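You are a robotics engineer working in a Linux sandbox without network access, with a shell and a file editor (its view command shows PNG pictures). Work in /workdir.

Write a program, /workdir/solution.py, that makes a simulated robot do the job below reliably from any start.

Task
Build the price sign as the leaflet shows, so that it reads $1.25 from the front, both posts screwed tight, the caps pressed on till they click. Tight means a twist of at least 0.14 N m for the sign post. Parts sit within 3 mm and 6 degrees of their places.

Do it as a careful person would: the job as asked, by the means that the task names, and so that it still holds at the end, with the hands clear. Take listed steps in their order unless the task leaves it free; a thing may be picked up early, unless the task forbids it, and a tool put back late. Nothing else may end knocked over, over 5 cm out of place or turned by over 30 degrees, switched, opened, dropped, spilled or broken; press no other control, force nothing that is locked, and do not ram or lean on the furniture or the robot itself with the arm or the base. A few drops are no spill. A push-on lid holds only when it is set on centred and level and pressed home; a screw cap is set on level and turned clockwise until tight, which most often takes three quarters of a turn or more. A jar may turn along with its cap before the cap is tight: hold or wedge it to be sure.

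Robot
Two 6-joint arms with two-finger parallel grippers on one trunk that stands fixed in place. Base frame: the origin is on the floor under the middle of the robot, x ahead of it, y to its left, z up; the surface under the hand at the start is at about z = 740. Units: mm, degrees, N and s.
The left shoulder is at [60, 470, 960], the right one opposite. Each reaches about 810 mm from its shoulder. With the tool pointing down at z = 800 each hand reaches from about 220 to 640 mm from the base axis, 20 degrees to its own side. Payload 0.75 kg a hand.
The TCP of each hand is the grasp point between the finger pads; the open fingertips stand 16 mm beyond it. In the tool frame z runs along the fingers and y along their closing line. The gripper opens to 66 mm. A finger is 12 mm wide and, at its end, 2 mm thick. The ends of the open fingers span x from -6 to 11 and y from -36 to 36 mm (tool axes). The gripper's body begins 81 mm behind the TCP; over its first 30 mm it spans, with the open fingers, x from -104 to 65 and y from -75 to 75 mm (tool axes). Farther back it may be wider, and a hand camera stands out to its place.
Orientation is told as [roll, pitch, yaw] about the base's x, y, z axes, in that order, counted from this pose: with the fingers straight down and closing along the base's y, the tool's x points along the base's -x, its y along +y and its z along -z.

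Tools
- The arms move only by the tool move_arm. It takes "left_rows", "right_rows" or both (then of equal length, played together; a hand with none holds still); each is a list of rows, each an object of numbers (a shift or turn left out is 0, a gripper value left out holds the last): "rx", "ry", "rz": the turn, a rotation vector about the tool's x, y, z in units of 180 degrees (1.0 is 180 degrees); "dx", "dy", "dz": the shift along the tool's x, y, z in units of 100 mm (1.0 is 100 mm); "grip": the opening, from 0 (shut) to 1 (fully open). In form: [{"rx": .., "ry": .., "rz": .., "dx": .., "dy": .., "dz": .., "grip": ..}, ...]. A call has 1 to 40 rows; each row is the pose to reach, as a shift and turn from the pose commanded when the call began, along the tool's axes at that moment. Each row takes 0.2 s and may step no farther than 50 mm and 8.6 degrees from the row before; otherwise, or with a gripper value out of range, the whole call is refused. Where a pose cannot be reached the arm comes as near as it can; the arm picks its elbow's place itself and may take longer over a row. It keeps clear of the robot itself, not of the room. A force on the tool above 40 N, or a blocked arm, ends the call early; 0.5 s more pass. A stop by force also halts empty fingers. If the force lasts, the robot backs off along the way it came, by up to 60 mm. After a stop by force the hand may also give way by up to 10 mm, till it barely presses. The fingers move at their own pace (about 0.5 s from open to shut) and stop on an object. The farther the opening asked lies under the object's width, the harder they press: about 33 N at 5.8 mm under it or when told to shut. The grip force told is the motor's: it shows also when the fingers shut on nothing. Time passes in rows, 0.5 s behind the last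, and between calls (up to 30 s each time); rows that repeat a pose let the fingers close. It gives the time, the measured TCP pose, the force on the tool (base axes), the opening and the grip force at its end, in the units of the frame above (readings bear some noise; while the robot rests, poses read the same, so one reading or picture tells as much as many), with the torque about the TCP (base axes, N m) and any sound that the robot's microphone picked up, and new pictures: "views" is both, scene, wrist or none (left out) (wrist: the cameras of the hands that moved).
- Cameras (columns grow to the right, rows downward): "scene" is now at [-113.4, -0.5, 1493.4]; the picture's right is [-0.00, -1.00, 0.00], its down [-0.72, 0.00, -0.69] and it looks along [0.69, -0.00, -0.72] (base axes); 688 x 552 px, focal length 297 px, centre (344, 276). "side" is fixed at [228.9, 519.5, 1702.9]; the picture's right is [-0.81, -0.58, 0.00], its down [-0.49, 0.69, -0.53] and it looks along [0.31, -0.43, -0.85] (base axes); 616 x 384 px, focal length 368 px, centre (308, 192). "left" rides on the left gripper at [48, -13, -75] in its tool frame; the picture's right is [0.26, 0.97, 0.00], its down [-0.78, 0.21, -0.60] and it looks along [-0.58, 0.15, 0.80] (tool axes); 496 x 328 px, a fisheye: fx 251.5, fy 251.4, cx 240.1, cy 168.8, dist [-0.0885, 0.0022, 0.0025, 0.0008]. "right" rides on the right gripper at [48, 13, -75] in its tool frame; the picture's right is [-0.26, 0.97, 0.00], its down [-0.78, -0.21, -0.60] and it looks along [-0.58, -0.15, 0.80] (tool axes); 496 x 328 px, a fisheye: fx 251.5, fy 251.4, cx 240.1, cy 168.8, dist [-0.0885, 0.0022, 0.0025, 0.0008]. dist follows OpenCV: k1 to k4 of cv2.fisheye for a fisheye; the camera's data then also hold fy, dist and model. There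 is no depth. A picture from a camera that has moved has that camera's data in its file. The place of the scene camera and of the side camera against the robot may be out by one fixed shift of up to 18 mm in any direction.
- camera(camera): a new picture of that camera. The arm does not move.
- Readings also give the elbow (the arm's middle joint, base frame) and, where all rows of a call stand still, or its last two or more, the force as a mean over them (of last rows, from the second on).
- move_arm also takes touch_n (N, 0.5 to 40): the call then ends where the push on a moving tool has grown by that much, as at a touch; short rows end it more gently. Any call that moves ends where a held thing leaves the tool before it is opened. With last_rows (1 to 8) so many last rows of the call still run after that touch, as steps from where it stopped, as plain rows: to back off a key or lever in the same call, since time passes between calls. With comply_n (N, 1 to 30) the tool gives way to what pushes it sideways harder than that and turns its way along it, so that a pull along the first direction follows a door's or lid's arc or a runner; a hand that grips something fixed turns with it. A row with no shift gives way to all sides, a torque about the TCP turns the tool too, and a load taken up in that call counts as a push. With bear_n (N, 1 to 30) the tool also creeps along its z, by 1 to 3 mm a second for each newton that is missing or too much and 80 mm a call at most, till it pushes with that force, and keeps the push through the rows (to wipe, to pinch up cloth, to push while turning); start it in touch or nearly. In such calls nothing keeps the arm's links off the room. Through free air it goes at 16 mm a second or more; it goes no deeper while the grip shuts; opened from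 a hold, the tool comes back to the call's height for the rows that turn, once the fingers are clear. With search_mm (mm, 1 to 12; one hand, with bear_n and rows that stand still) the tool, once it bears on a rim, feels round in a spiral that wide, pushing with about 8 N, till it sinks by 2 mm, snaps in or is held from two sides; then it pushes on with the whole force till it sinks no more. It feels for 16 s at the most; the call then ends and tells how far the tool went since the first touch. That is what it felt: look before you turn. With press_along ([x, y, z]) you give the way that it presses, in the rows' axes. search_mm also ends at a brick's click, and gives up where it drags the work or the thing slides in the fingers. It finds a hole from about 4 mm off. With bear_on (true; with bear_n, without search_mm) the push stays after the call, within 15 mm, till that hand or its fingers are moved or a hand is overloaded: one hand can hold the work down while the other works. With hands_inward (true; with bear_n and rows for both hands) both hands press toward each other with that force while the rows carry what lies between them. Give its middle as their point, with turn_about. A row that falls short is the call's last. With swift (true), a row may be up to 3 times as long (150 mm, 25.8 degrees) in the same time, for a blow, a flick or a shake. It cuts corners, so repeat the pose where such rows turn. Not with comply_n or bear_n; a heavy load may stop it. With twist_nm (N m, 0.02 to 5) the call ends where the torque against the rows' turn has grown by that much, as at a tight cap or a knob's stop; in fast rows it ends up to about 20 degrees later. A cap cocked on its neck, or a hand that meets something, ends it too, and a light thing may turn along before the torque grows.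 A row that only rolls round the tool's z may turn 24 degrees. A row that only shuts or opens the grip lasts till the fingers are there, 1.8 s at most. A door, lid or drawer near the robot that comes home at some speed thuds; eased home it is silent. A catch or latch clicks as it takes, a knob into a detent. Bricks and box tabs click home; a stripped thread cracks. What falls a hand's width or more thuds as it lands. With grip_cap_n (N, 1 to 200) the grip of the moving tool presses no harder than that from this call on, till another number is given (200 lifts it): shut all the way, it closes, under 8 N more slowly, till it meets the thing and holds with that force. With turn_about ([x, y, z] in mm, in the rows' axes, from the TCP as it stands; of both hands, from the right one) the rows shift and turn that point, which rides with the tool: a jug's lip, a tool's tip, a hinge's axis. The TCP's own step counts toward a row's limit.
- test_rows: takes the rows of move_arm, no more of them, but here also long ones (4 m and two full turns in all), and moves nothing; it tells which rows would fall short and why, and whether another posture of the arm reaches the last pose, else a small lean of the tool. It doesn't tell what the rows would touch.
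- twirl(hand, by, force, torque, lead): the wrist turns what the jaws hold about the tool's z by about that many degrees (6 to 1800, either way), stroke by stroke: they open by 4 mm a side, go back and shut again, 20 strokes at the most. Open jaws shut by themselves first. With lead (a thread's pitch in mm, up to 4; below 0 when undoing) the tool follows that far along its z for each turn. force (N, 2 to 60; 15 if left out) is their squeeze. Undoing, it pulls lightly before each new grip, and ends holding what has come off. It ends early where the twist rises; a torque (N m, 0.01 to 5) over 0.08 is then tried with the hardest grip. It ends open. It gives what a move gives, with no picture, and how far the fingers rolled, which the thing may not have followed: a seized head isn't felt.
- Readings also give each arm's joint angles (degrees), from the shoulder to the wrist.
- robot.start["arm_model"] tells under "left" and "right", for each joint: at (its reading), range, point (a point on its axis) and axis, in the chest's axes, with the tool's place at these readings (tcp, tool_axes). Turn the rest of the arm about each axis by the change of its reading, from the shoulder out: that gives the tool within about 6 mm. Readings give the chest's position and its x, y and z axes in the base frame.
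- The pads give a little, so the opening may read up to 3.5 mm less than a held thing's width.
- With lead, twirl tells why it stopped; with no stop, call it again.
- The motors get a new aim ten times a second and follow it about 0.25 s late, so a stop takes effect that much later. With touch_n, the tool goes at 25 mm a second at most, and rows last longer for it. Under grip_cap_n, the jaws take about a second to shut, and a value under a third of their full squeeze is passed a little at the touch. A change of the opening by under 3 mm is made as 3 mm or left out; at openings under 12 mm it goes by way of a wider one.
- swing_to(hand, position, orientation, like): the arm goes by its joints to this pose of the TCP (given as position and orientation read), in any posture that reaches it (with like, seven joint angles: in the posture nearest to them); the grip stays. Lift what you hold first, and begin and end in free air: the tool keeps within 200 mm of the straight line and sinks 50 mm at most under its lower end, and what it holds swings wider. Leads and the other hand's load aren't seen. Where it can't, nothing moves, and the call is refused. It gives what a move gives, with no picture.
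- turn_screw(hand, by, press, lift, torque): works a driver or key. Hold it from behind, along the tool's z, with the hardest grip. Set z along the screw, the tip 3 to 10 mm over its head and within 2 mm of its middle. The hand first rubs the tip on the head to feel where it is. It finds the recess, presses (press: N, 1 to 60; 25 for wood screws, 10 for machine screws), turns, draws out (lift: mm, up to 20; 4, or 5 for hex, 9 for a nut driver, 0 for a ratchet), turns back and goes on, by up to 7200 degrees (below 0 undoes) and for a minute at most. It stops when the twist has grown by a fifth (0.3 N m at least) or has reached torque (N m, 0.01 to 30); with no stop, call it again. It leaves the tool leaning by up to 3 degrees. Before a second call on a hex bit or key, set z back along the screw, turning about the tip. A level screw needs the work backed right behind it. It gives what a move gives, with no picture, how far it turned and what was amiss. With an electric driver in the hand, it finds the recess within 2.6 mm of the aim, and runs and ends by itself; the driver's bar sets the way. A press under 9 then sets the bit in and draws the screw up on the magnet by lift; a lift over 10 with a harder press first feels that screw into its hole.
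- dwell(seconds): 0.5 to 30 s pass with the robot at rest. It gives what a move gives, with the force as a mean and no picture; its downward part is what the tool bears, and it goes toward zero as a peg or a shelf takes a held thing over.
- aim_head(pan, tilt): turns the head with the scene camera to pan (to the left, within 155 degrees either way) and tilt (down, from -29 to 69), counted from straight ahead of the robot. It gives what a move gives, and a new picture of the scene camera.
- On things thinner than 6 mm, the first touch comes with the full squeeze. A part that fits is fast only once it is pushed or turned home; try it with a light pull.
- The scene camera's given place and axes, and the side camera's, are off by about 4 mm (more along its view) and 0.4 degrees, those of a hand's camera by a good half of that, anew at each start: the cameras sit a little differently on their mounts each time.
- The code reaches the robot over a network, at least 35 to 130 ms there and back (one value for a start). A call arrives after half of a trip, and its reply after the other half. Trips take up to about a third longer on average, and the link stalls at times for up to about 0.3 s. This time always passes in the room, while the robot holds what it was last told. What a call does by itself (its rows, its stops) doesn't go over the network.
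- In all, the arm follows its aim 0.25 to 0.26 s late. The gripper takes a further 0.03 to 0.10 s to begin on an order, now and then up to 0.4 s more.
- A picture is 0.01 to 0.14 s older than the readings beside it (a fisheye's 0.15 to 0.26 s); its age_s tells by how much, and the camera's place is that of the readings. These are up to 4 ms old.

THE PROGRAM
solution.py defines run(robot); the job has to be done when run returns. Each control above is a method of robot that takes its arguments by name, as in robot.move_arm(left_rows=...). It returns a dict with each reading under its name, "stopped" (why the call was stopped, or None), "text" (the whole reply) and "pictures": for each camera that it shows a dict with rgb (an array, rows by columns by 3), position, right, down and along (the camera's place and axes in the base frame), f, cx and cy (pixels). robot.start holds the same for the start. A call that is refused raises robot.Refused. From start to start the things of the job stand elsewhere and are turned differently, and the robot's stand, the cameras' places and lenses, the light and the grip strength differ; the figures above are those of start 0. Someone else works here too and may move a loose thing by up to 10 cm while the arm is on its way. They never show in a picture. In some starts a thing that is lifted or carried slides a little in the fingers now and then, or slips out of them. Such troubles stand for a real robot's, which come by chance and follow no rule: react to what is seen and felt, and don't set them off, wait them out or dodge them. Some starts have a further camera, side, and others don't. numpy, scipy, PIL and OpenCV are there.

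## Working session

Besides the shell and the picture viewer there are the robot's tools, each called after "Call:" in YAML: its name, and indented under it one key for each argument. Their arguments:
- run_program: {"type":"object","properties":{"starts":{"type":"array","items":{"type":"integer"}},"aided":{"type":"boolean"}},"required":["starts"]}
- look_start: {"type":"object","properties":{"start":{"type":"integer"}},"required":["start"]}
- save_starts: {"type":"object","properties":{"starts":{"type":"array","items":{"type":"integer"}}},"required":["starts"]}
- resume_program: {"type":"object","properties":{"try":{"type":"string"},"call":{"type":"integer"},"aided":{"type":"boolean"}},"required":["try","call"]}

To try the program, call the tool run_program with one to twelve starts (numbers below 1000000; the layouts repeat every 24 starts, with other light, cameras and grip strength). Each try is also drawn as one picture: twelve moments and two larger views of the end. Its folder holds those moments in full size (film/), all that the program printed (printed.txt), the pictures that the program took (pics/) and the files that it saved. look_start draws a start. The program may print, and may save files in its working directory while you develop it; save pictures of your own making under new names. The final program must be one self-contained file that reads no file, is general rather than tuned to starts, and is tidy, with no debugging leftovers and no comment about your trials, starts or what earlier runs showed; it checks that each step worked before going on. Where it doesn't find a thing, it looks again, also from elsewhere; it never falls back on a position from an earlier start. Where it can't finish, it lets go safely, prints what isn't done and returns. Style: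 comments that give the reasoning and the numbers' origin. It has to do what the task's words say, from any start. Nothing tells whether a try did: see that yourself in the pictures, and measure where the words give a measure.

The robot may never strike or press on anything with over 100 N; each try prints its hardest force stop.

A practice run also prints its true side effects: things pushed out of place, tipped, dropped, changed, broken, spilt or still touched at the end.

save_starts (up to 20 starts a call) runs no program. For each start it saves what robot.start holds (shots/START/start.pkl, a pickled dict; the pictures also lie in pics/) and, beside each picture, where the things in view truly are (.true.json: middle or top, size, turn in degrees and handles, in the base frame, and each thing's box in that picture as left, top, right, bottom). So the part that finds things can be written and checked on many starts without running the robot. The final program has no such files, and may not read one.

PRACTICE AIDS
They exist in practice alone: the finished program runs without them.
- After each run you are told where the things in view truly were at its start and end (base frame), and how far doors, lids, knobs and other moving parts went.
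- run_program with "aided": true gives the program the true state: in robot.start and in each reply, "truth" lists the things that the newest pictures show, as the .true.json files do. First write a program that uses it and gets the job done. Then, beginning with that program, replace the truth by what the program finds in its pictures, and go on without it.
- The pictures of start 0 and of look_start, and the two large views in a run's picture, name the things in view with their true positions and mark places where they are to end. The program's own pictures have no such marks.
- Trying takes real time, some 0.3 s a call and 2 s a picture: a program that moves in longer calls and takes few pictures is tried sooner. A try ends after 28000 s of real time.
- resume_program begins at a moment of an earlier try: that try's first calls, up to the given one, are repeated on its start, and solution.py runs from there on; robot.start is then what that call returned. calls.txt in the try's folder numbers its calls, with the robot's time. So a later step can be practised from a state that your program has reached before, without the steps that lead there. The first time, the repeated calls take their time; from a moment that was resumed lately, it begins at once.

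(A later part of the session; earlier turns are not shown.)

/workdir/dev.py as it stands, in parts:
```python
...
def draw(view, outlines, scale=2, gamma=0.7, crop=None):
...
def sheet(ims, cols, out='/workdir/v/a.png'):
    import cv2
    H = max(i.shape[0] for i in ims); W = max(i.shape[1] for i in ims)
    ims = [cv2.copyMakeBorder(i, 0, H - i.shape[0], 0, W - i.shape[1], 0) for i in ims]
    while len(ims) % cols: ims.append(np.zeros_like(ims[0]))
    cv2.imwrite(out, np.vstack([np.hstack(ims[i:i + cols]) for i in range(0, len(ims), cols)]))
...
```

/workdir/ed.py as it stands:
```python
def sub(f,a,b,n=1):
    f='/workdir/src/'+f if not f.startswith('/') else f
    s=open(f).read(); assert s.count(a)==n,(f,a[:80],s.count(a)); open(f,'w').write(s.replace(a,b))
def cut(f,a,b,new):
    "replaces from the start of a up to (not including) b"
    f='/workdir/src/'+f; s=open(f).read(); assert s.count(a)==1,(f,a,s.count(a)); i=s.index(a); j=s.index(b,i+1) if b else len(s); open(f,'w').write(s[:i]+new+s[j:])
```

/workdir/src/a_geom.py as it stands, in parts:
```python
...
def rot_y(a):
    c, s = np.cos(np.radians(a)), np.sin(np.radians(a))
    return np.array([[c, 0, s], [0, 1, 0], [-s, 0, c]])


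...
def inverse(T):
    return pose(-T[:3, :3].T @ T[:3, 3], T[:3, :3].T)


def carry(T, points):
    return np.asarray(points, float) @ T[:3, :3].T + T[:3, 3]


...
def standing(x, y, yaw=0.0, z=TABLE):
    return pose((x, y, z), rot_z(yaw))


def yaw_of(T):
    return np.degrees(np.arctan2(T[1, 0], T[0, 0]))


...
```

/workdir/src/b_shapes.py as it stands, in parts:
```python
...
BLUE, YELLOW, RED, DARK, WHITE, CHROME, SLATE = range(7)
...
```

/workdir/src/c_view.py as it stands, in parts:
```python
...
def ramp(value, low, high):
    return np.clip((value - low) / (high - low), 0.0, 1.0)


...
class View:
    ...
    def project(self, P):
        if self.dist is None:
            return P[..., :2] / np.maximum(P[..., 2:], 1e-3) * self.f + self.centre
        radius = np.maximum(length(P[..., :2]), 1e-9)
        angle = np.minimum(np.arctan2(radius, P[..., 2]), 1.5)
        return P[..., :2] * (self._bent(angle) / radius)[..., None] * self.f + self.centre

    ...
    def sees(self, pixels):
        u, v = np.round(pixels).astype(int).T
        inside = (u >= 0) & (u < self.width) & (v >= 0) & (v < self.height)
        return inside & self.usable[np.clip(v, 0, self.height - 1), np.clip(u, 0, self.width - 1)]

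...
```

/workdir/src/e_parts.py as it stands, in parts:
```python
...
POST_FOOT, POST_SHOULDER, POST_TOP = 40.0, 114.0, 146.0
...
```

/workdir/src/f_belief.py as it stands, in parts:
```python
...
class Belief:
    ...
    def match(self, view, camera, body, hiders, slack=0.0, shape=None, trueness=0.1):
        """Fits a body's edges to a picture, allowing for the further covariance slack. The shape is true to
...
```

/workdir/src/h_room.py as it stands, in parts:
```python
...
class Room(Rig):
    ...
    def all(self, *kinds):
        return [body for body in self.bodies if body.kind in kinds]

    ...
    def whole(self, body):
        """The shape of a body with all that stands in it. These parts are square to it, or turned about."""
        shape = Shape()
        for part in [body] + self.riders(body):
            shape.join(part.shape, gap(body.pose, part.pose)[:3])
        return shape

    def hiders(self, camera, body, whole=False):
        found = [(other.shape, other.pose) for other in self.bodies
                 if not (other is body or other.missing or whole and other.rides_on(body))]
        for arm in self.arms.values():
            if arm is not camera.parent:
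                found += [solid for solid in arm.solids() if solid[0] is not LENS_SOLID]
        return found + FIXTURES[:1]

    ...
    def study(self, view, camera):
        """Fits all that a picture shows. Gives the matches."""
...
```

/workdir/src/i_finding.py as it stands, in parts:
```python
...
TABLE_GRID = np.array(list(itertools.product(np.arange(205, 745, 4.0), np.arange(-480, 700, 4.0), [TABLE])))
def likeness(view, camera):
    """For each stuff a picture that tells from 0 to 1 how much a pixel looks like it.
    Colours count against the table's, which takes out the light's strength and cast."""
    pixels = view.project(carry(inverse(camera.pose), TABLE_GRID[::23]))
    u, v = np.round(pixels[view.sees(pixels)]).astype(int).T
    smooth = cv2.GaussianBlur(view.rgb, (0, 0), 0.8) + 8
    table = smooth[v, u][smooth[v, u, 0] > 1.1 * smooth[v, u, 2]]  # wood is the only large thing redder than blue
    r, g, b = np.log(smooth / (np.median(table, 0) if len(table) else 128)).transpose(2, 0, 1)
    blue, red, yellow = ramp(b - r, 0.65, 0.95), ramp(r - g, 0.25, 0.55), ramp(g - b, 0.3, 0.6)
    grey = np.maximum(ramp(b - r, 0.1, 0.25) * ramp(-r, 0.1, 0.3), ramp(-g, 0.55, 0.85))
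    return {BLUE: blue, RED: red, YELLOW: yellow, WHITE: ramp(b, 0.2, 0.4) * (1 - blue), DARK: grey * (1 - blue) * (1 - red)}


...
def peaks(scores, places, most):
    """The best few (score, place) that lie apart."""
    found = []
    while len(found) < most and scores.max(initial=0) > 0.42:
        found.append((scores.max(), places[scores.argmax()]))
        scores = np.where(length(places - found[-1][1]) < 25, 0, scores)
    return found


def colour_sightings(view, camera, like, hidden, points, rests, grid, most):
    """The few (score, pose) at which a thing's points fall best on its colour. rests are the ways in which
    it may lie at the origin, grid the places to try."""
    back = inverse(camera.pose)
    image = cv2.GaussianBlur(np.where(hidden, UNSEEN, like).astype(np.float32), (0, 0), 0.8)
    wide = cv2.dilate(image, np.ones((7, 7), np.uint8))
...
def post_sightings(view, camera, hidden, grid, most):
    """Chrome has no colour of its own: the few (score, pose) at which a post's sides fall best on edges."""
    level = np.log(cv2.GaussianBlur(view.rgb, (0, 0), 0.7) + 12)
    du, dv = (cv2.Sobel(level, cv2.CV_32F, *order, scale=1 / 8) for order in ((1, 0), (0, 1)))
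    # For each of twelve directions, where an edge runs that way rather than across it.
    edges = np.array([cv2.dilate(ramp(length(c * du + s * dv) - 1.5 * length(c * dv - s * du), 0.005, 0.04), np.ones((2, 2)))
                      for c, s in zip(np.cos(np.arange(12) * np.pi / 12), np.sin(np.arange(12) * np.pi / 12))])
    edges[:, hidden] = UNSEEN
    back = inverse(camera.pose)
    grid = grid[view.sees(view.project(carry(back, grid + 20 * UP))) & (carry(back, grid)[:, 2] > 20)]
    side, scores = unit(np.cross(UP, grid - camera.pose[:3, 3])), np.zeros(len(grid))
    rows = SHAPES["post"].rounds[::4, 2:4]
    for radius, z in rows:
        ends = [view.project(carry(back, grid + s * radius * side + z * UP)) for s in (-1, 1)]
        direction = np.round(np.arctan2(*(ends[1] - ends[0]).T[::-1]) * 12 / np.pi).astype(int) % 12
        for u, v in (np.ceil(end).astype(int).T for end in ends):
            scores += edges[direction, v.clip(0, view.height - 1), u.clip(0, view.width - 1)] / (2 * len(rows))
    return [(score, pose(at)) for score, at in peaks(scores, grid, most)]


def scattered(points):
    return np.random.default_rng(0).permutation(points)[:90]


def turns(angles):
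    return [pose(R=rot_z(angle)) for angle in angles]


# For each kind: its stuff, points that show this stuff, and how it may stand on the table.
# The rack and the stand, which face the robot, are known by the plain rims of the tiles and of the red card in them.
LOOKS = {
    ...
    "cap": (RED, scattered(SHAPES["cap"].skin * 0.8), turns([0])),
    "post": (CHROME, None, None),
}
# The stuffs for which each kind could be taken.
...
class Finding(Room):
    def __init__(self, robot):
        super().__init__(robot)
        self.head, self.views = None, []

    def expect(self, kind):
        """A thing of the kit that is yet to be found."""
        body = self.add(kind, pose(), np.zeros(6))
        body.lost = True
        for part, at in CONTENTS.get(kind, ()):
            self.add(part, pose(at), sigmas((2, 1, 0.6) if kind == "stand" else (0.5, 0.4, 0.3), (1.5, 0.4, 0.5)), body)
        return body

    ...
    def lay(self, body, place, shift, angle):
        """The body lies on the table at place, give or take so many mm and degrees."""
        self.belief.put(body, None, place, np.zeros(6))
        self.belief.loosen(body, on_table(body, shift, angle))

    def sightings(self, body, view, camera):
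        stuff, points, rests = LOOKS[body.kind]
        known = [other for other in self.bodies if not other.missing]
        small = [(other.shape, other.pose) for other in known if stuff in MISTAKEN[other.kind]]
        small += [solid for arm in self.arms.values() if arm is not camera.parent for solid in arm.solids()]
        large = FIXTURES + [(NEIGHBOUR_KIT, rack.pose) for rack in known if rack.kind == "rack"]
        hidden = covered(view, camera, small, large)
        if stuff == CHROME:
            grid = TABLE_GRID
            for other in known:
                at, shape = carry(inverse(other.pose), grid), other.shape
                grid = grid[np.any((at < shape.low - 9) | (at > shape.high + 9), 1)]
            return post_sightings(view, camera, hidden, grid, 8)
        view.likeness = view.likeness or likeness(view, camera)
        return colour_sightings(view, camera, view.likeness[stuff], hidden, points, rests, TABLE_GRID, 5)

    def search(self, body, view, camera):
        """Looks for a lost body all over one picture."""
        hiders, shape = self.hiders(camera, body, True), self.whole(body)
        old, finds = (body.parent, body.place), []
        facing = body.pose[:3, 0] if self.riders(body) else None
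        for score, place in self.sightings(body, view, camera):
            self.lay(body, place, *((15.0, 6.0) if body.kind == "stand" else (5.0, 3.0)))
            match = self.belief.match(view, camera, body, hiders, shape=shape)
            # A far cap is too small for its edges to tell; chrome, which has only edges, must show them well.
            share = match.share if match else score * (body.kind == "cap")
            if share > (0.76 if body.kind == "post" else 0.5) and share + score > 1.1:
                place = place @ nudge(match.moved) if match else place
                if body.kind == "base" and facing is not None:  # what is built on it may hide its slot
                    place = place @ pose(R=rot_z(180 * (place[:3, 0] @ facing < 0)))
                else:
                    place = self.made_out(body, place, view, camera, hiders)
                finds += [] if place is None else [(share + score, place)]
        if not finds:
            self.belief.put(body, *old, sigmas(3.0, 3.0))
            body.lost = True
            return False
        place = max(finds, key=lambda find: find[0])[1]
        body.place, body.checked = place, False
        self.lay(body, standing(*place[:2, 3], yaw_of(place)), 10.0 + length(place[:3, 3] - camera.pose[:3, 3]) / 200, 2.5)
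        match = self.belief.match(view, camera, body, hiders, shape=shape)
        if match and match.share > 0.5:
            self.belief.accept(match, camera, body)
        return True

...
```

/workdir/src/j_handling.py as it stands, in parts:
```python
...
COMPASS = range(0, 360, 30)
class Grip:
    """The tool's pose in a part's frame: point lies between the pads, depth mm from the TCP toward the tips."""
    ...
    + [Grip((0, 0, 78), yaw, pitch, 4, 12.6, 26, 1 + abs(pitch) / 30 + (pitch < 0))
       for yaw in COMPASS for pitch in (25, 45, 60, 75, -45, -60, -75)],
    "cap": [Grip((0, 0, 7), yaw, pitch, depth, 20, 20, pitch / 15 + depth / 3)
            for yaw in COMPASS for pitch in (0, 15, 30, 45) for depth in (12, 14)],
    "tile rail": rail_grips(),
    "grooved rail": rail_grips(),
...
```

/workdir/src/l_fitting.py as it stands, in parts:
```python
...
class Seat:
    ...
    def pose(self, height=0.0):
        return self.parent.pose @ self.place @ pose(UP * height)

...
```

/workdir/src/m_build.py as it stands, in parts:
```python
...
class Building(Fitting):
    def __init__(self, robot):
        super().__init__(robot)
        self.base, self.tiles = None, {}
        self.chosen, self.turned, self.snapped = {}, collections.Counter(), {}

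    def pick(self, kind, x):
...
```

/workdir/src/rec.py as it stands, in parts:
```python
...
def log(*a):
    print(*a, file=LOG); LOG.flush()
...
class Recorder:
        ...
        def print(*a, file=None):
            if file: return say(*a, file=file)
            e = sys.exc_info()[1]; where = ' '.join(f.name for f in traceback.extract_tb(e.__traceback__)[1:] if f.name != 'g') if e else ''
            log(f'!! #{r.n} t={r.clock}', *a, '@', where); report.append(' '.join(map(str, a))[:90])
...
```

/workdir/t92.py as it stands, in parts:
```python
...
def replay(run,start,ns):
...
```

```bash
cd /workdir && cat jb.py dev.py t41.py t92.py; ls runs/022_start90/dbg | tr '\n' ' ' | cut -c1-900; grep -E "search|!!|end post" runs/022_start90/log.txt | cut -c1-140 | tail -22
```

```text
# helper: load the Job as it was before the study of picture n
from dev import *; exec(source()); import io
def job_at(run,start,n):
    for name,kw,r,k in stream(f'/workdir/runs/{run:03d}_start{start}'):
        if name=='note' and kw=='before' and r[0]>=n:
            class U(pickle.Unpickler):
                def persistent_load(self,k): return globals()[k[1]] if k[0]=='g' else SHAPES[k[1]] if k[0]=='s' else None if k[0]=='r' else []
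            return U(io.BytesIO(zlib.decompress(r[2]))).load()
import pickle, zlib, glob, sys, json, time
import numpy as np
np.set_printoptions(precision=2, suppress=True, linewidth=200)
def source(upto='zz'):
    return ''.join(open(f).read() for f in sorted(glob.glob('/workdir/src/[a-z]_*.py')) if f.split('/')[-1] < upto)
def loadlog(d):
    return pickle.loads(zlib.decompress(open(d + '/log.pkz', 'rb').read()))
def draw(view, outlines, scale=2, gamma=0.7, crop=None):
    import cv2
    im = (255 * (view.rgb[..., ::-1] / 255) ** gamma).astype(np.uint8)
    im[~view.usable] = (im[~view.usable] * 0.6 + np.array([40, 0, 40])).astype(np.uint8)
    im = cv2.resize(im, None, fx=scale, fy=scale, interpolation=cv2.INTER_CUBIC)
    for o in outlines:
        ok = (o.weights * (np.abs(o.offsets) < 1.0)).max(1) > 0.15 if hasattr(o, 'weights') and len(o.pixels) else np.ones(len(o.pixels), bool)
        for p, g in zip(o.pixels, ok):
            cv2.circle(im, tuple(np.round(((p + .5) * scale - .5) * 16).astype(int)), 12, (0, 255, 0) if g else (255, 0, 255), -1, cv2.LINE_AA, 4)
    if crop is not None:
        x, y, w, h = crop; im = im[int(y * scale):int((y + h) * scale), int(x * scale):int((x + w) * scale)]
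    return im
def sheet(ims, cols, out='/workdir/v/a.png'):
    import cv2
    H = max(i.shape[0] for i in ims); W = max(i.shape[1] for i in ims)
    ims = [cv2.copyMakeBorder(i, 0, H - i.shape[0], 0, W - i.shape[1], 0) for i in ims]
    while len(ims) % cols: ims.append(np.zeros_like(ims[0]))
    cv2.imwrite(out, np.vstack([np.hstack(ims[i:i + cols]) for i in range(0, len(ims), cols)]))
def scatter(x, y, xl=None, yl=None, c=None, title='', W=260, H=300, line=False):
    import cv2
    x, y = np.asarray(x, float), np.asarray(y, float); xl = xl or (x.min(), x.max() + 1e-9); yl = yl or (y.min(), y.max() + 1e-9)
    im = np.full((H, W, 3), 255, np.uint8); P = lambda a, b: (int((a - xl[0]) / (xl[1] - xl[0]) * (W - 1)), int((yl[1] - b) / (yl[1] - yl[0]) * (H - 1)))
    def ticks(l): st = 10 ** np.floor(np.log10((l[1] - l[0]) / 2)); st *= 1 if (l[1] - l[0]) / st < 9 else 2 if (l[1] - l[0]) / st < 15 else 5; return np.arange(np.ceil(l[0] / st), l[1] / st) * st
    for t in ticks(xl): cv2.line(im, P(t, yl[0]), P(t, yl[1]), (225,) * 3 if abs(t) > 1e-9 else (150,) * 3); cv2.putText(im, '%g' % t, (P(t, 0)[0] + 1, H - 3), 0, .33, (0, 0, 0))
    for t in ticks(yl): cv2.line(im, P(xl[0], t), P(xl[1], t), (225,) * 3 if abs(t) > 1e-9 else (150,) * 3); cv2.putText(im, '%g' % t, (2, P(0, t)[1] - 1), 0, .33, (0, 0, 0))
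    c = np.zeros(len(x)) if c is None else np.asarray(c, float); c = cv2.applyColorMap((255 * (c - c.min()) / (np.ptp(c) + 1e-9)).astype(np.uint8)[None], cv2.COLORMAP_JET)[0]
    for a, b, k in zip(x, y, c): cv2.circle(im, P(a, b), 2, tuple(int(v) for v in k), -1)
    if line: cv2.polylines(im, [np.array([P(a, b) for a, b in zip(x, y)])], False, (0, 0, 0))
    cv2.putText(im, title, (30, 12), 0, .4, (0, 0, 0)); cv2.rectangle(im, (0, 0), (W - 1, H - 1), (0, 0, 0)); return im
def stream(d):
    """records (name, kw, reply, n) of a run's log.pk; pictures stay PNG until pic()"""
    with open(d + '/log.pk', 'rb') as f:
        while True:
            try: yield pickle.load(f)
            except (EOFError, pickle.UnpicklingError): return
def pic(p):
    import cv2
    return dict(p, rgb=cv2.imdecode(p['rgb'], 1))
import sys, cv2, numpy as np
from dev import sheet
d=sys.argv[1]; ims=[]
import glob
for n in sys.argv[2:]:
    f=glob.glob(f'runs/{d}/dbg/{int(n):04d}_*.jpg')[0]; im=cv2.imread(f); cv2.putText(im,f.split('/')[-1],(5,20),0,.7,(255,255,255),2); ims.append(im)
sheet(ims,2)
# replays pictures of held parts: python t92.py run start n n ...
from jb import *
def replay(run,start,ns):
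    pics={}
    for name,kw,r,k in stream(f'/workdir/runs/{run:03d}_start{start}'):
        if name=='camera' and k in ns: pics[k]=r['pictures']
        if name=='note' and kw=='before' and r[0] in ns:
            class U(pickle.Unpickler):
                def persistent_load(self,k): return globals()[k[1]] if k[0]=='g' else SHAPES[k[1]] if k[0]=='s' else None if k[0]=='r' else []
            J=U(io.BytesIO(zlib.decompress(r[2]))).load(); a=J.arms[r[1]]
            v=View(pic(pics[r[0]][r[1]])); mask_fingers(v,a.camera.place,a.opening)
            yield r[0],J,a,v
        if k>max(ns)+2: break
if __name__=='__main__':
  for n,J,a,v in replay(int(sys.argv[1]),sys.argv[2],[int(x) for x in sys.argv[3:]]):
    held=[x.held for x in J.arms.values() if x.held]
    old=[h.place.copy() for h in held]; t=time.process_time(); out=J.study(v,a.camera)
    for h,o in zip(held,old): print(n,a.hand,h.kind,'%.2f'%out[h].share if h in out else None,gap(o,h.place),'%.1fs'%(time.process_time()-t))
0009_left.jpg 0012_left.jpg 0015_right.jpg 0018_left.jpg 0021_right.jpg 0024_right.jpg 0027_left.jpg 0030_left.jpg 0044_left.jpg 0047_left.jpg 0050_left.jpg 0062_left.jpg 0065_left.jpg 0068_left.jpg 0082_left.jpg 0085_left.jpg 0086_right.jpg 0092_left.jpg 0095_left.jpg 0098_left.jpg 0101_left.jpg 0104_left.jpg 0107_left.jpg 0110_right.jpg 0113_right.jpg 0116_left.jpg 0119_left.jpg 0122_right.jpg 0126_left.jpg 0129_left.jpg 0131_left.jpg 0132_right.jpg 0137_left.jpg 0140_left.jpg 0143_left.jpg 0146_left.jpg 0149_left.jpg 0152_left.jpg 0155_right.jpg 0158_right.jpg 0161_left.jpg 0164_left.jpg 0167_right.jpg 0171_left.jpg 0174_left.jpg 0176_left.jpg 0177_right.jpg 0182_left.jpg 0185_left.jpg 0188_left.jpg 0191_left.jpg 0194_left.jpg 0197_left.jpg 0200_right.jpg 0203_right.jpg 0206_left.jpg 0209_left.jpg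 0212_right.jpg 0216_left.jpg 0219_left.jpg 0221_left.jpg 0222_right.jpg 0227_left.jpg 02
 <search #254 t=409.2 ('post', False, '')
 <search #257 t=413.6 ('post', False, '')
 <search #261 t=422.3 ('post', False, '')
!! #264 t=428.2 bringing the base within reach: something is no longer where it was @ <lambda> place_base
 <search #267 t=429.6 ('post', False, '')
 <search #267 t=429.6 ('post', False, '')
 <search #269 t=434.8 ('post', False, '')
 <search #272 t=439.3 ('post', False, '')
 <search #275 t=443.6 ('post', False, '')
 <search #278 t=448.5 ('post', False, '')
 <search #281 t=453.3 ('post', False, '')
 <search #284 t=458.1 ('post', False, '')
 <search #287 t=463.7 ('post', False, '')
 <search #290 t=468.6 ('post', False, '')
 <search #293 t=473.2 ('post', False, '')
 <search #296 t=478.3 ('post', False, '')
 <search #299 t=482.1 ('post', False, '')
 <search #302 t=486.4 ('post', False, '')
 <search #306 t=494.7 ('post', False, '')
!! #309 t=500.8 bringing the base within reach: something is no longer where it was @ <lambda> place_base
   end post [211.09 94.80 -0.34 0.10 -0.03 -111.11] est [422.4 273.5 812.9]
   end post [131.59 138.79 -0.21 -0.00 0.06 -111.10] est [410.  183.7 813. ]
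```

```bash
cd /workdir && export OMP_NUM_THREADS=1; python t41.py 022_start90 92 98 101 104
```

```text
(no output)
```

View /workdir/v/a.png

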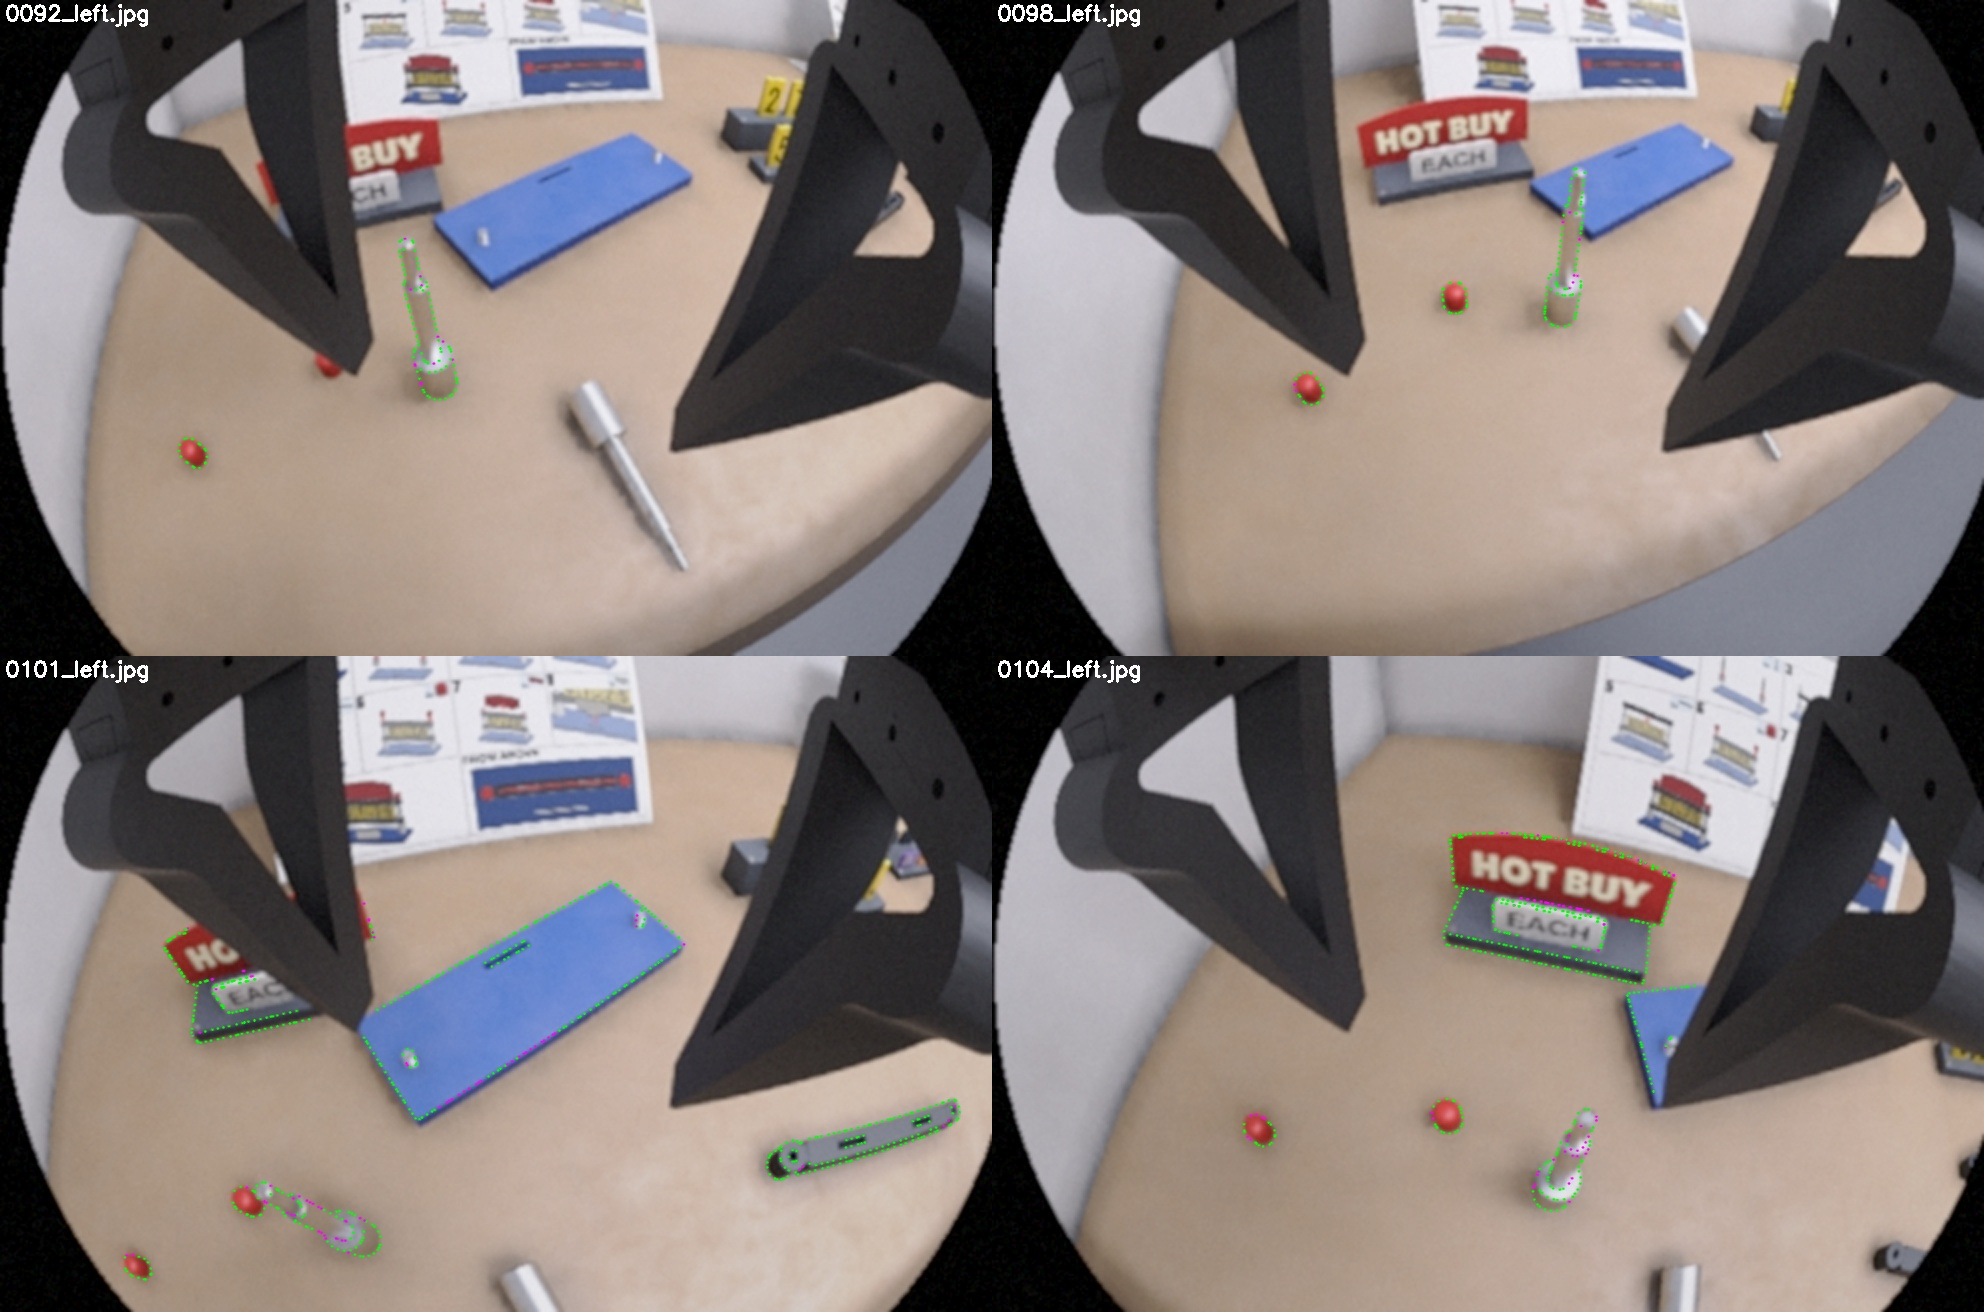

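```bash
cd /workdir && sed -n 1,168p src/a_geom.py | grep -n -A6 "def standing\|def yaw_of\|def tool_axes\|def rot_y\|def shifted\|def between" | head -70; cat > t98.py <<'EOF'
from t92 import *
ims=[]
for n,J,a,v in replay(22,'90',[92,98,101,104,116,119]):
    camera=a.camera
    pixels = v.project(carry(inverse(camera.pose), TABLE_GRID[::23])); u,w=np.round(pixels[v.sees(pixels)]).astype(int).T
    smooth=cv2.GaussianBlur(v.rgb,(0,0),.8)+8; table=smooth[w,u][smooth[w,u,0]>1.1*smooth[w,u,2]]
    r,g,b=np.log(smooth/np.median(table,0)).transpose(2,0,1)
    im=np.dstack([ramp(b-r,0,.5),ramp(g,-.5,.5)*0,ramp(b,0,.6)])*255
    ims+= [v.rgb[::-1,::-1,::-1].astype(np.uint8), cv2.applyColorMap((255*ramp(b-r,0,.6)).astype(np.uint8),cv2.COLORMAP_JET)[::-1,::-1]]
sheet(ims,4)
EOF
OMP_NUM_THREADS=1 python t98.py
```

```text
41:def rot_y(a):
42-    c, s = np.cos(np.radians(a)), np.sin(np.radians(a))
43-    return np.array([[c, 0, s], [0, 1, 0], [-s, 0, c]])
44-
45-
46-def rot_z(a):
47-    c, s = np.cos(np.radians(a)), np.sin(np.radians(a))
--
90:def shifted(T, by):
91-    return pose(T[:3, 3] + by, T[:3, :3])
92-
93-
94:def between(A, B, share):
95-    return A @ nudge(gap(A, B) * share)
96-
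97-
98:def standing(x, y, yaw=0.0, z=TABLE):
99-    return pose((x, y, z), rot_z(yaw))
100-
101-
102:def yaw_of(T):
103-    return np.degrees(np.arctan2(T[1, 0], T[0, 0]))
104-
105-
106-def wrap(angle):
107-    return (angle + 180) % 360 - 180
108-
--
119:def tool_axes(yaw=0.0, pitch=0.0):
120-    """Fingers down and turned by yaw, then tipped about their closing line to point along yaw."""
121-    return rot_z(yaw) @ rot_y(-pitch) @ DOWN
122-
123-
124-def links(hand, q):
125-    """The poses of the upper arm, the forearm and the tool at the six joint angles q."""
```

View /workdir/v/a.png

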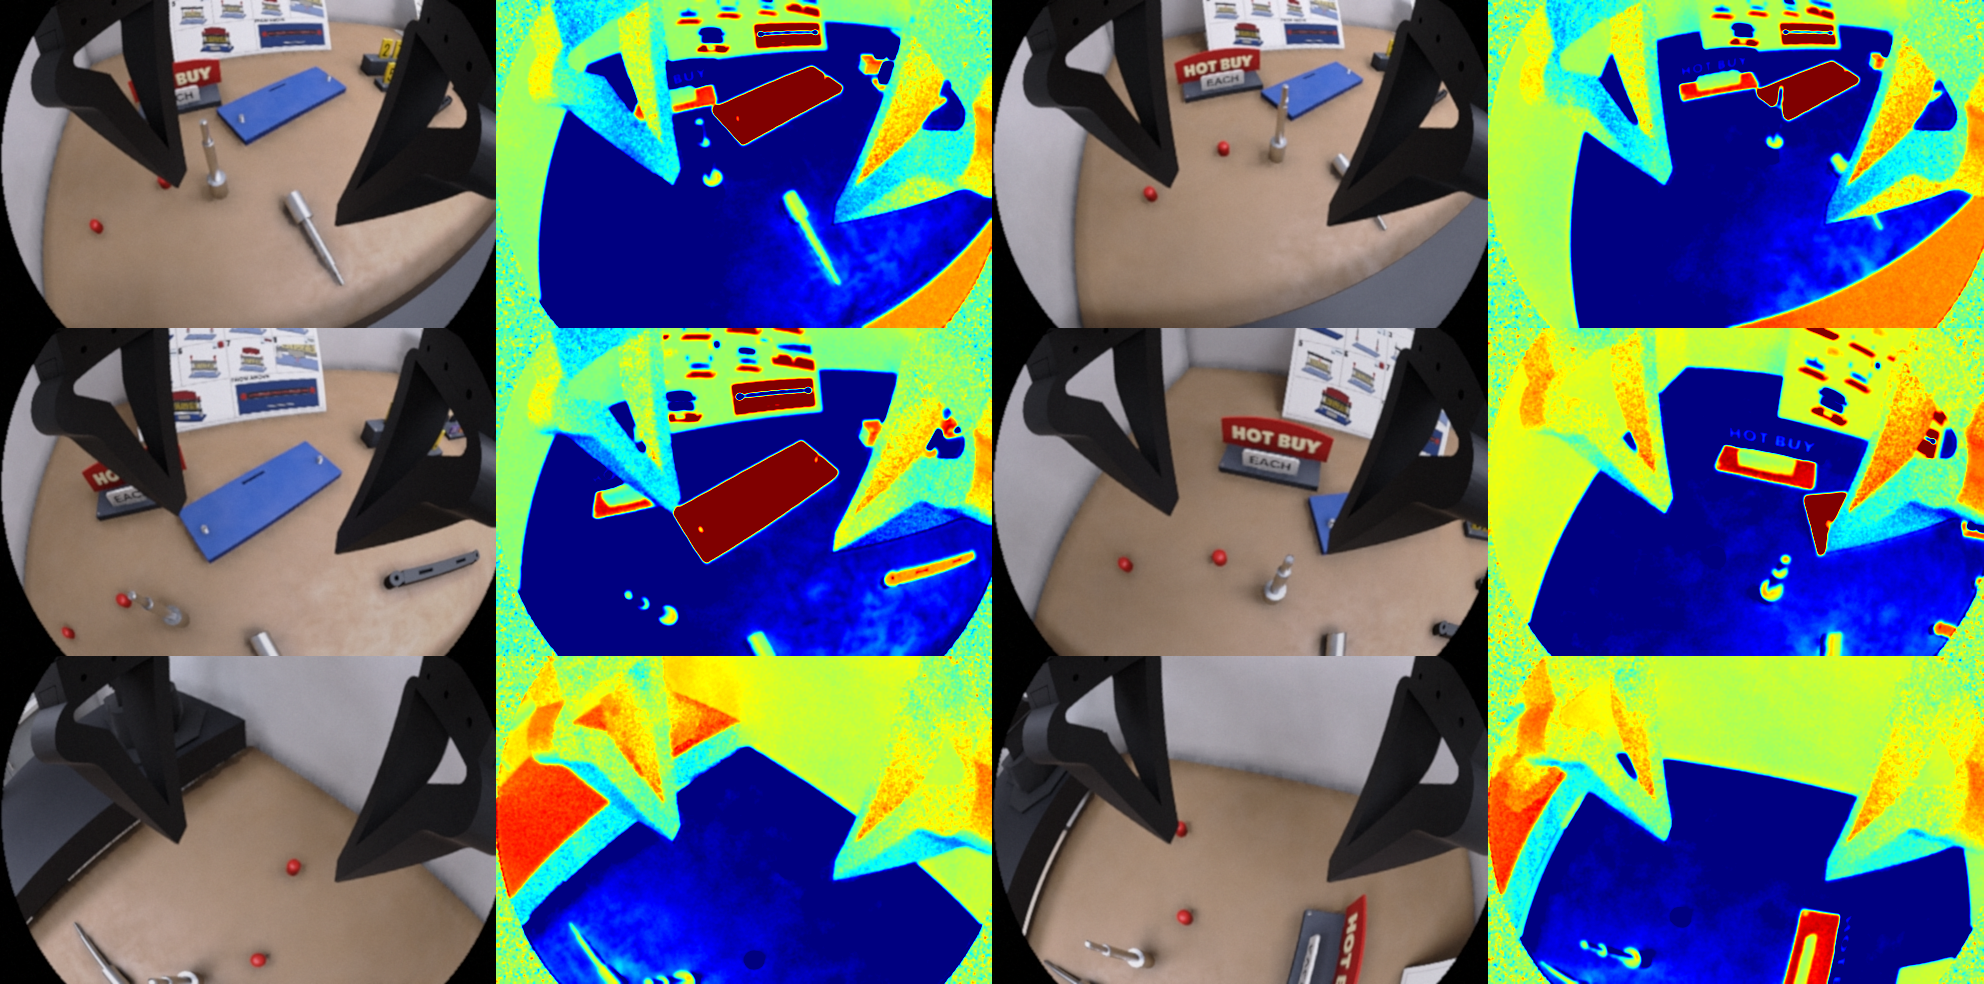

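```bash
cd /workdir && cat > /tmp/e2.py <<'EOF'
from ed import sub, cut
sub('i_finding.py','''    return {BLUE: blue, RED: red, YELLOW: yellow, WHITE: ramp(b, 0.2, 0.4) * (1 - blue), DARK: grey * (1 - blue) * (1 - red)}
''','''    # Chrome that faces up mirrors the grey ceiling; unlike the walls and the table's glare, it is narrow.
    silver = ramp(cv2.morphologyEx(b - r, cv2.MORPH_TOPHAT, np.ones((27, 27))), 0.1, 0.22) * ramp(r, -0.5, -0.25)
    return {BLUE: blue, RED: red, YELLOW: yellow, DARK: grey * (1 - blue) * (1 - red), CHROME: silver * (1 - blue)}
''')
sub('i_finding.py','''    """Chrome has no colour of its own: the few (score, pose) at which a post's sides fall best on edges."""''',
'''    """A standing post mirrors the table: the few (score, pose) at which its sides fall best on edges."""''')
sub('i_finding.py','''    "post": (CHROME, None, None),
''','''    "post": (CHROME, scattered([(0, y, z) for z in range(2, 146, 5) for y in ((-6, 0, 6) if z < POST_FOOT else (0,))]),
             [turn @ FALLEN for turn in turns(range(0, 360, 3))]),
''')
sub('i_finding.py','''# For each kind: its stuff, points that show this stuff, and how it may stand on the table.
''','''# A post that has fallen over rests on the upper edge of its foot and on its tip.
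FALLEN = pose((0, 0, 16.4), rot_y(94.9))


def resting(place):
    """The nearest pose in which a thing stands on the table or, if it is not upright, lies there as a fallen post."""
    if place[2, 2] > 0.9:
        return standing(*place[:2, 3], yaw_of(place))
    return standing(*place[:2, 3], yaw_of(place @ inverse(FALLEN))) @ FALLEN


# For each kind: its stuff, points that show this stuff, and how it may rest on the table.
''')
sub('i_finding.py','''        if stuff == CHROME:
            grid = TABLE_GRID
            for other in known:
                at, shape = carry(inverse(other.pose), grid), other.shape
                grid = grid[np.any((at < shape.low - 9) | (at > shape.high + 9), 1)]
            return post_sightings(view, camera, hidden, grid, 8)
        view.likeness = view.likeness or likeness(view, camera)
        return colour_sightings(view, camera, view.likeness[stuff], hidden, points, rests, TABLE_GRID, 5)
''','''        found = []
        if stuff == CHROME:
            grid = TABLE_GRID
            for other in known:
                at, shape = carry(inverse(other.pose), grid), other.shape
                grid = grid[np.any((at < shape.low - 9) | (at > shape.high + 9), 1)]
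            found = post_sightings(view, camera, hidden, grid, 8)
            if not self.tiles:  # nothing has been touched yet, so none has fallen
                return found
        view.likeness = view.likeness or likeness(view, camera)
        return found + colour_sightings(view, camera, view.likeness[stuff], hidden, points, rests, TABLE_GRID, 5)
''')
sub('i_finding.py','''        self.lay(body, standing(*place[:2, 3], yaw_of(place)), 10.0 +''','''        self.lay(body, resting(place), 10.0 +''')
sub('i_finding.py','''        self.head, self.views = None, []
''','''        self.head, self.views, self.tiles = None, [], {}
''')
sub('m_build.py','''        self.base, self.tiles = None, {}
        self.chosen, self.turned, self.snapped = {}, collections.Counter(), {}
''','''        self.base, self.chosen, self.turned, self.snapped = None, {}, collections.Counter(), {}
''')
sub('j_handling.py','''       for yaw in COMPASS for pitch in (25, 45, 60, 75, -45, -60, -75)],
''','''       for yaw in COMPASS for pitch in (25, 45, 60, 75, -45, -60, -75)]
    # A fallen one is taken near its centre of weight, with the fingertips short of the table.
    + [Grip((0, 0, 60), 90 - 90 * way, way * pitch, 9, 12.6, 30, 6) for way in (1, -1) for pitch in (45, 55, 65, 75)],
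''')
EOF
grep -n "WHITE" src/*.py | cut -c1-150; PYTHONPATH=/workdir python /tmp/e2.py && cat > t99.py <<'EOF'
# search for a post in every picture: python t99.py run start from to [extra]
from t92 import *
run,start,lo,hi=int(sys.argv[1]),sys.argv[2],int(sys.argv[3]),int(sys.argv[4])
ns=[int(f.split('/')[-1][:4]) for f in sorted(glob.glob(f'runs/{run:03d}_start{start}/dbg/*t.jpg'))]; ns=[n for n in ns if lo<=n<=hi][::int(sys.argv[5])]
for n,J,a,v in replay(run,start,ns):
    J.study(v,a.camera); lost=[b for b in J.all('post') if b.lost]
    b=lost[0] if lost else J.expect('post'); t=time.process_time()
    ok=J.search(b,v,a.camera); m=ok and J.belief.match(v,a.camera,b,J.hiders(a.camera,b))
    print(n,a.hand,'%.1fs'%(time.process_time()-t),*((b.pose[:3,3],b.pose[:3,2],m and '%.2f/%d'%(m.share,len(m.outline.pixels))) if ok else ()),flush=True)
EOF
OMP_NUM_THREADS=1 timeout 560 python t99.py 22 90 85 200 1
```

```text
src/b_shapes.py:5:BLUE, YELLOW, RED, DARK, WHITE, CHROME, SLATE = range(7)
src/e_parts.py:82:    "foot card": card_shape(mirrored([(42.2, 11), (45, 13.8), (45, 42.2), (42.2, 45)]), (0,), 41, 11, WHITE),
src/i_finding.py:19:    return {BLUE: blue, RED: red, YELLOW: yellow, WHITE: ramp(b, 0.2, 0.4) * (1 - blue), DARK: grey * (1 - blue) * (1 - red)}
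src/i_finding.py:122:            "cap": (RED,), "header card": (RED, WHITE, DARK), "foot card": (WHITE, DARK), "post": ()}
85 left 4.6s
86 right 5.1s
92 left 4.3s
95 left 4.8s [381.41 185.9  756.46] [-0.97 -0.22 -0.11] 0.84/102
98 left 4.9s
101 left 5.2s
104 left 4.9s
107 left 4.4s
110 right 4.2s
113 right 3.7s [383.67 169.35 756.02] [-0.98 -0.14 -0.12] 0.80/61
116 left 5.0s [384.8  191.21 756.38] [-0.97 -0.24 -0.08] 0.87/67
119 left 3.8s
122 right 4.4s
126 left 4.1s
129 left 5.5s
131 left 4.4s
132 right 3.7s
137 left 5.2s
140 left 5.6s [379.54 185.19 756.43] [-0.97 -0.21 -0.11] 0.84/102
143 left 4.8s
146 left 4.1s
149 left 4.5s
152 left 5.4s
155 right 4.8s
158 right 3.9s [382.95 168.47 756.27] [-0.98 -0.17 -0.09] 0.79/67
161 left 6.1s [382.95 191.01 756.12] [-0.96 -0.26 -0.11] 0.82/70
164 left 3.9s
167 right 4.5s
171 left 4.2s
174 left 4.2s
176 left 4.5s
177 right 3.7s
182 left 4.6s [378.21 189.55 755.98] [-0.96 -0.25 -0.09] 0.80/101
185 left 6.6s [380.14 185.77 756.49] [-0.97 -0.21 -0.08] 0.86/106
188 left 5.7s
191 left 4.3s
194 left 4.8s
197 left 4.3s
200 right 4.8s
```

```bash
cd /workdir && sed -i 's/"header card": (RED, WHITE, DARK), "foot card": (WHITE, DARK)/"header card": (RED, DARK), "foot card": (DARK,)/' src/i_finding.py && cat > t100.py <<'EOF'
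from t92 import *
ims=[]
for n,J,a,v in replay(int(sys.argv[1]),sys.argv[2],[int(x) for x in sys.argv[3:]]):
    J.study(v,a.camera); lost=[b for b in J.all('post') if b.lost]; b=lost[0] if lost else J.expect('post'); cam=a.camera; os_=[]
    t=time.process_time(); S=J.sightings(b,v,cam); print(n,len(lost),'%.1fs'%(time.process_time()-t))
    for s,p in S:
        if p[2,2]>.9: continue
        J.lay(b,p,5.,3.); m=J.belief.match(v,cam,b,J.hiders(cam,b,True),shape=J.whole(b))
        print('  %.2f'%s,p[:3,3],p[:3,2],m and ('%.2f/%d'%(m.share,len(m.outline.pixels)),m.moved)); os_+=[m.outline]*bool(m and not os_)
    ims+=[draw(v,os_)[::-1,::-1],cv2.cvtColor(cv2.resize((255*v.likeness[CHROME]).astype(np.uint8),None,fx=2,fy=2),cv2.COLOR_GRAY2BGR)[::-1,::-1]]
sheet(ims,2)
EOF
OMP_NUM_THREADS=1 python t100.py 22 90 92 137
```

```text
92 1 5.5s
  0.96 [385.  172.  756.4] [-0.98 -0.16 -0.09] ('0.75/104', array([  0.59, -17.44,   2.89,  -4.99,  -0.73,  -0.27]))
  0.84 [621.  284.  756.4] [ 0.99  0.05 -0.09] NoneTraceback (most recent call last):
  File "/workdir/t100.py", line 9, in <module>
    print('  %.2f'%s,p[:3,3],p[:3,2],m and ('%.2f/%d'%(m.share,len(m.outline.pixels)),m.moved)); os_+=[m.outline]*bool(m and not os_)
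                                                                                                       ^^^^^^^^^
AttributeError: 'NoneType' object has no attribute 'outline'
```

View /workdir/v/a.png

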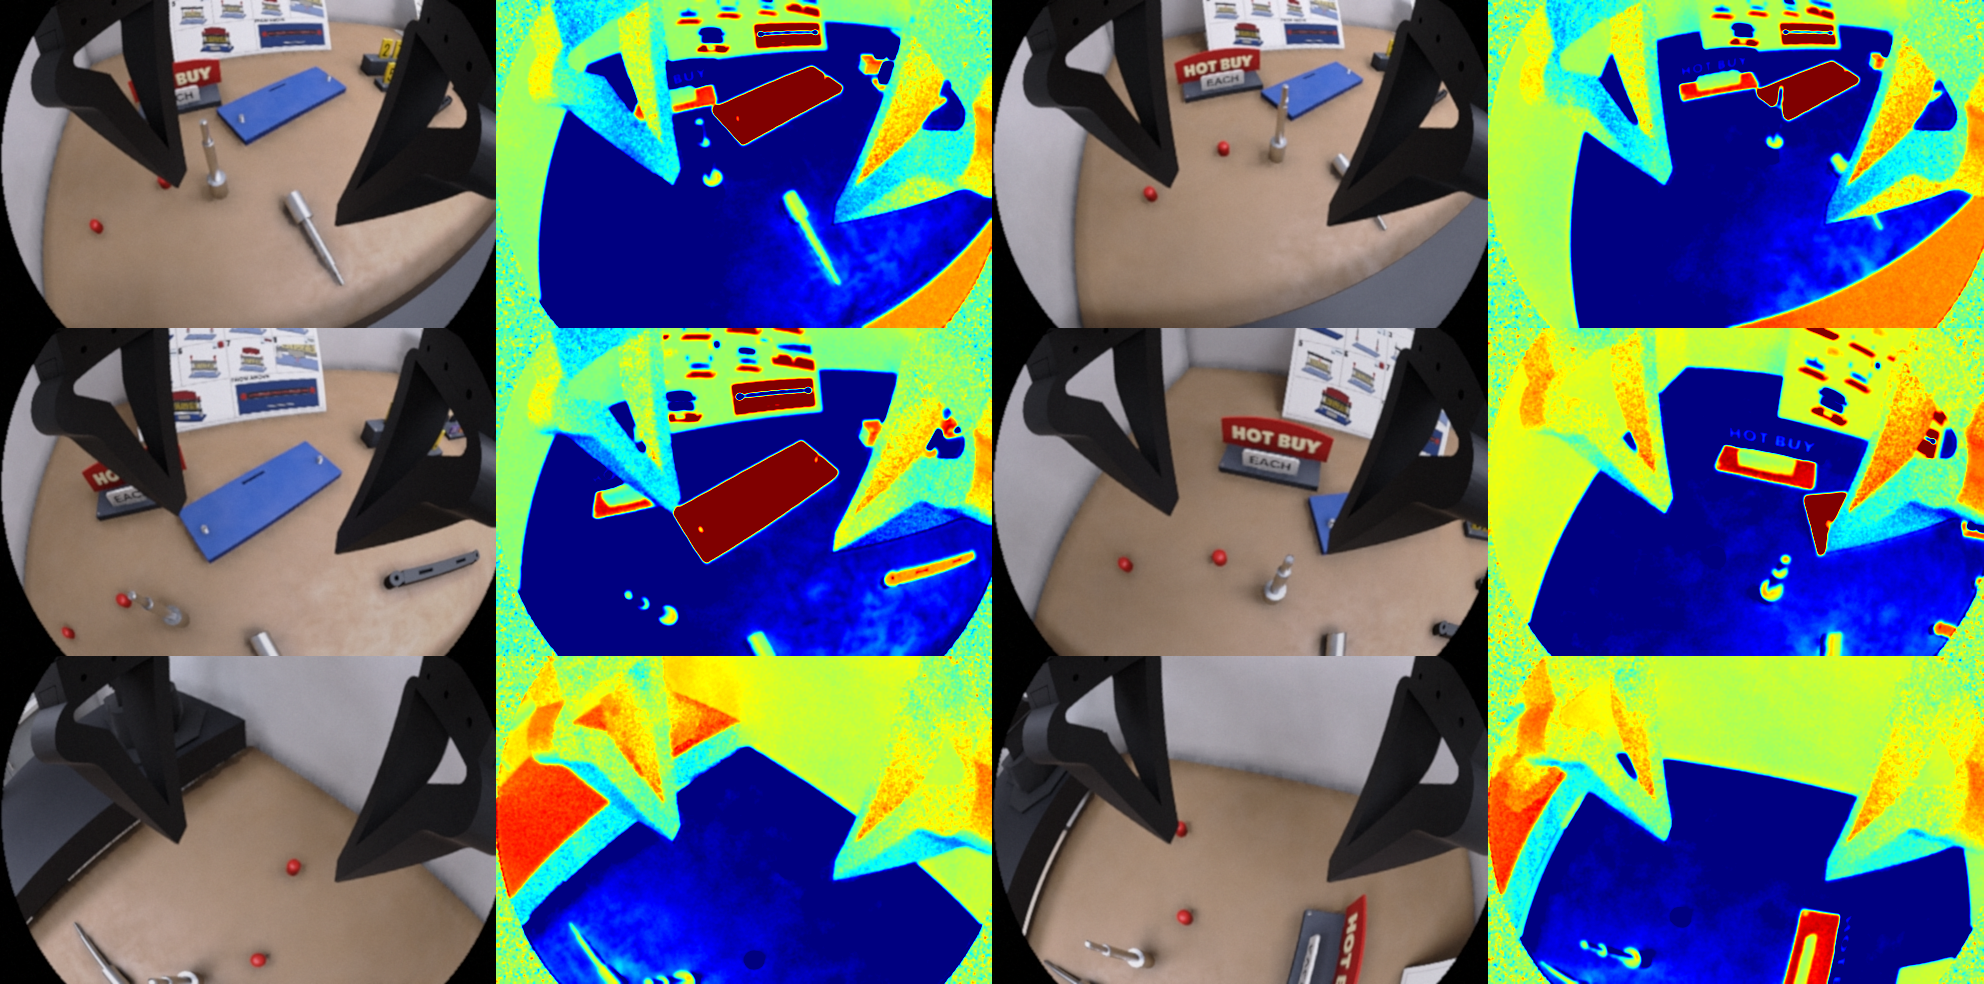

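```bash
cd /workdir && sed -i 's/os_+=\[m.outline\]\*bool(m and not os_)/os_+=[m.outline] if m and not os_ else []/' t100.py && OMP_NUM_THREADS=1 python t100.py 22 90 92 95
```

```text
92 1 4.9s
  0.96 [385.  172.  756.4] [-0.98 -0.16 -0.09] ('0.75/104', array([  0.59, -17.44,   2.89,  -4.99,  -0.73,  -0.27]))
  0.84 [621.  284.  756.4] [ 0.99  0.05 -0.09] None
  0.81 [621.  284.  756.4] [ 0.95  0.31 -0.09] None
  0.80 [645.  316.  756.4] [ 0.77 -0.63 -0.09] None
  0.79 [621.  312.  756.4] [ 0.95 -0.31 -0.09] None
95 1 5.8s
  0.99 [385.  180.  756.4] [-0.97 -0.21 -0.09] ('0.84/103', array([ 0.09, -6.44,  1.99, -0.66,  2.22, -0.05]))
  0.77 [361.  172.  756.4] [-0.98 -0.16 -0.09] ('0.57/99', array([ -0.25, -10.03,  -5.03,  -3.69,   0.48,  -0.17]))
  0.75 [261.  152.  756.4] [ 0.97  0.21 -0.09] ('0.61/90', array([-0.29, 13.24,  7.56,  4.55, -2.9 ,  0.26]))
  0.68 [413.  184.  756.4] [-0.97 -0.21 -0.09] ('0.57/99', array([ 0.4 , -2.88, -9.79,  3.08,  0.07,  0.16]))
  0.67 [281.  164.  756.4] [ 0.99  0.05 -0.09] ('0.58/87', array([  1.42,   4.07, -10.1 ,  -3.88,   0.59,  -0.18]))
```

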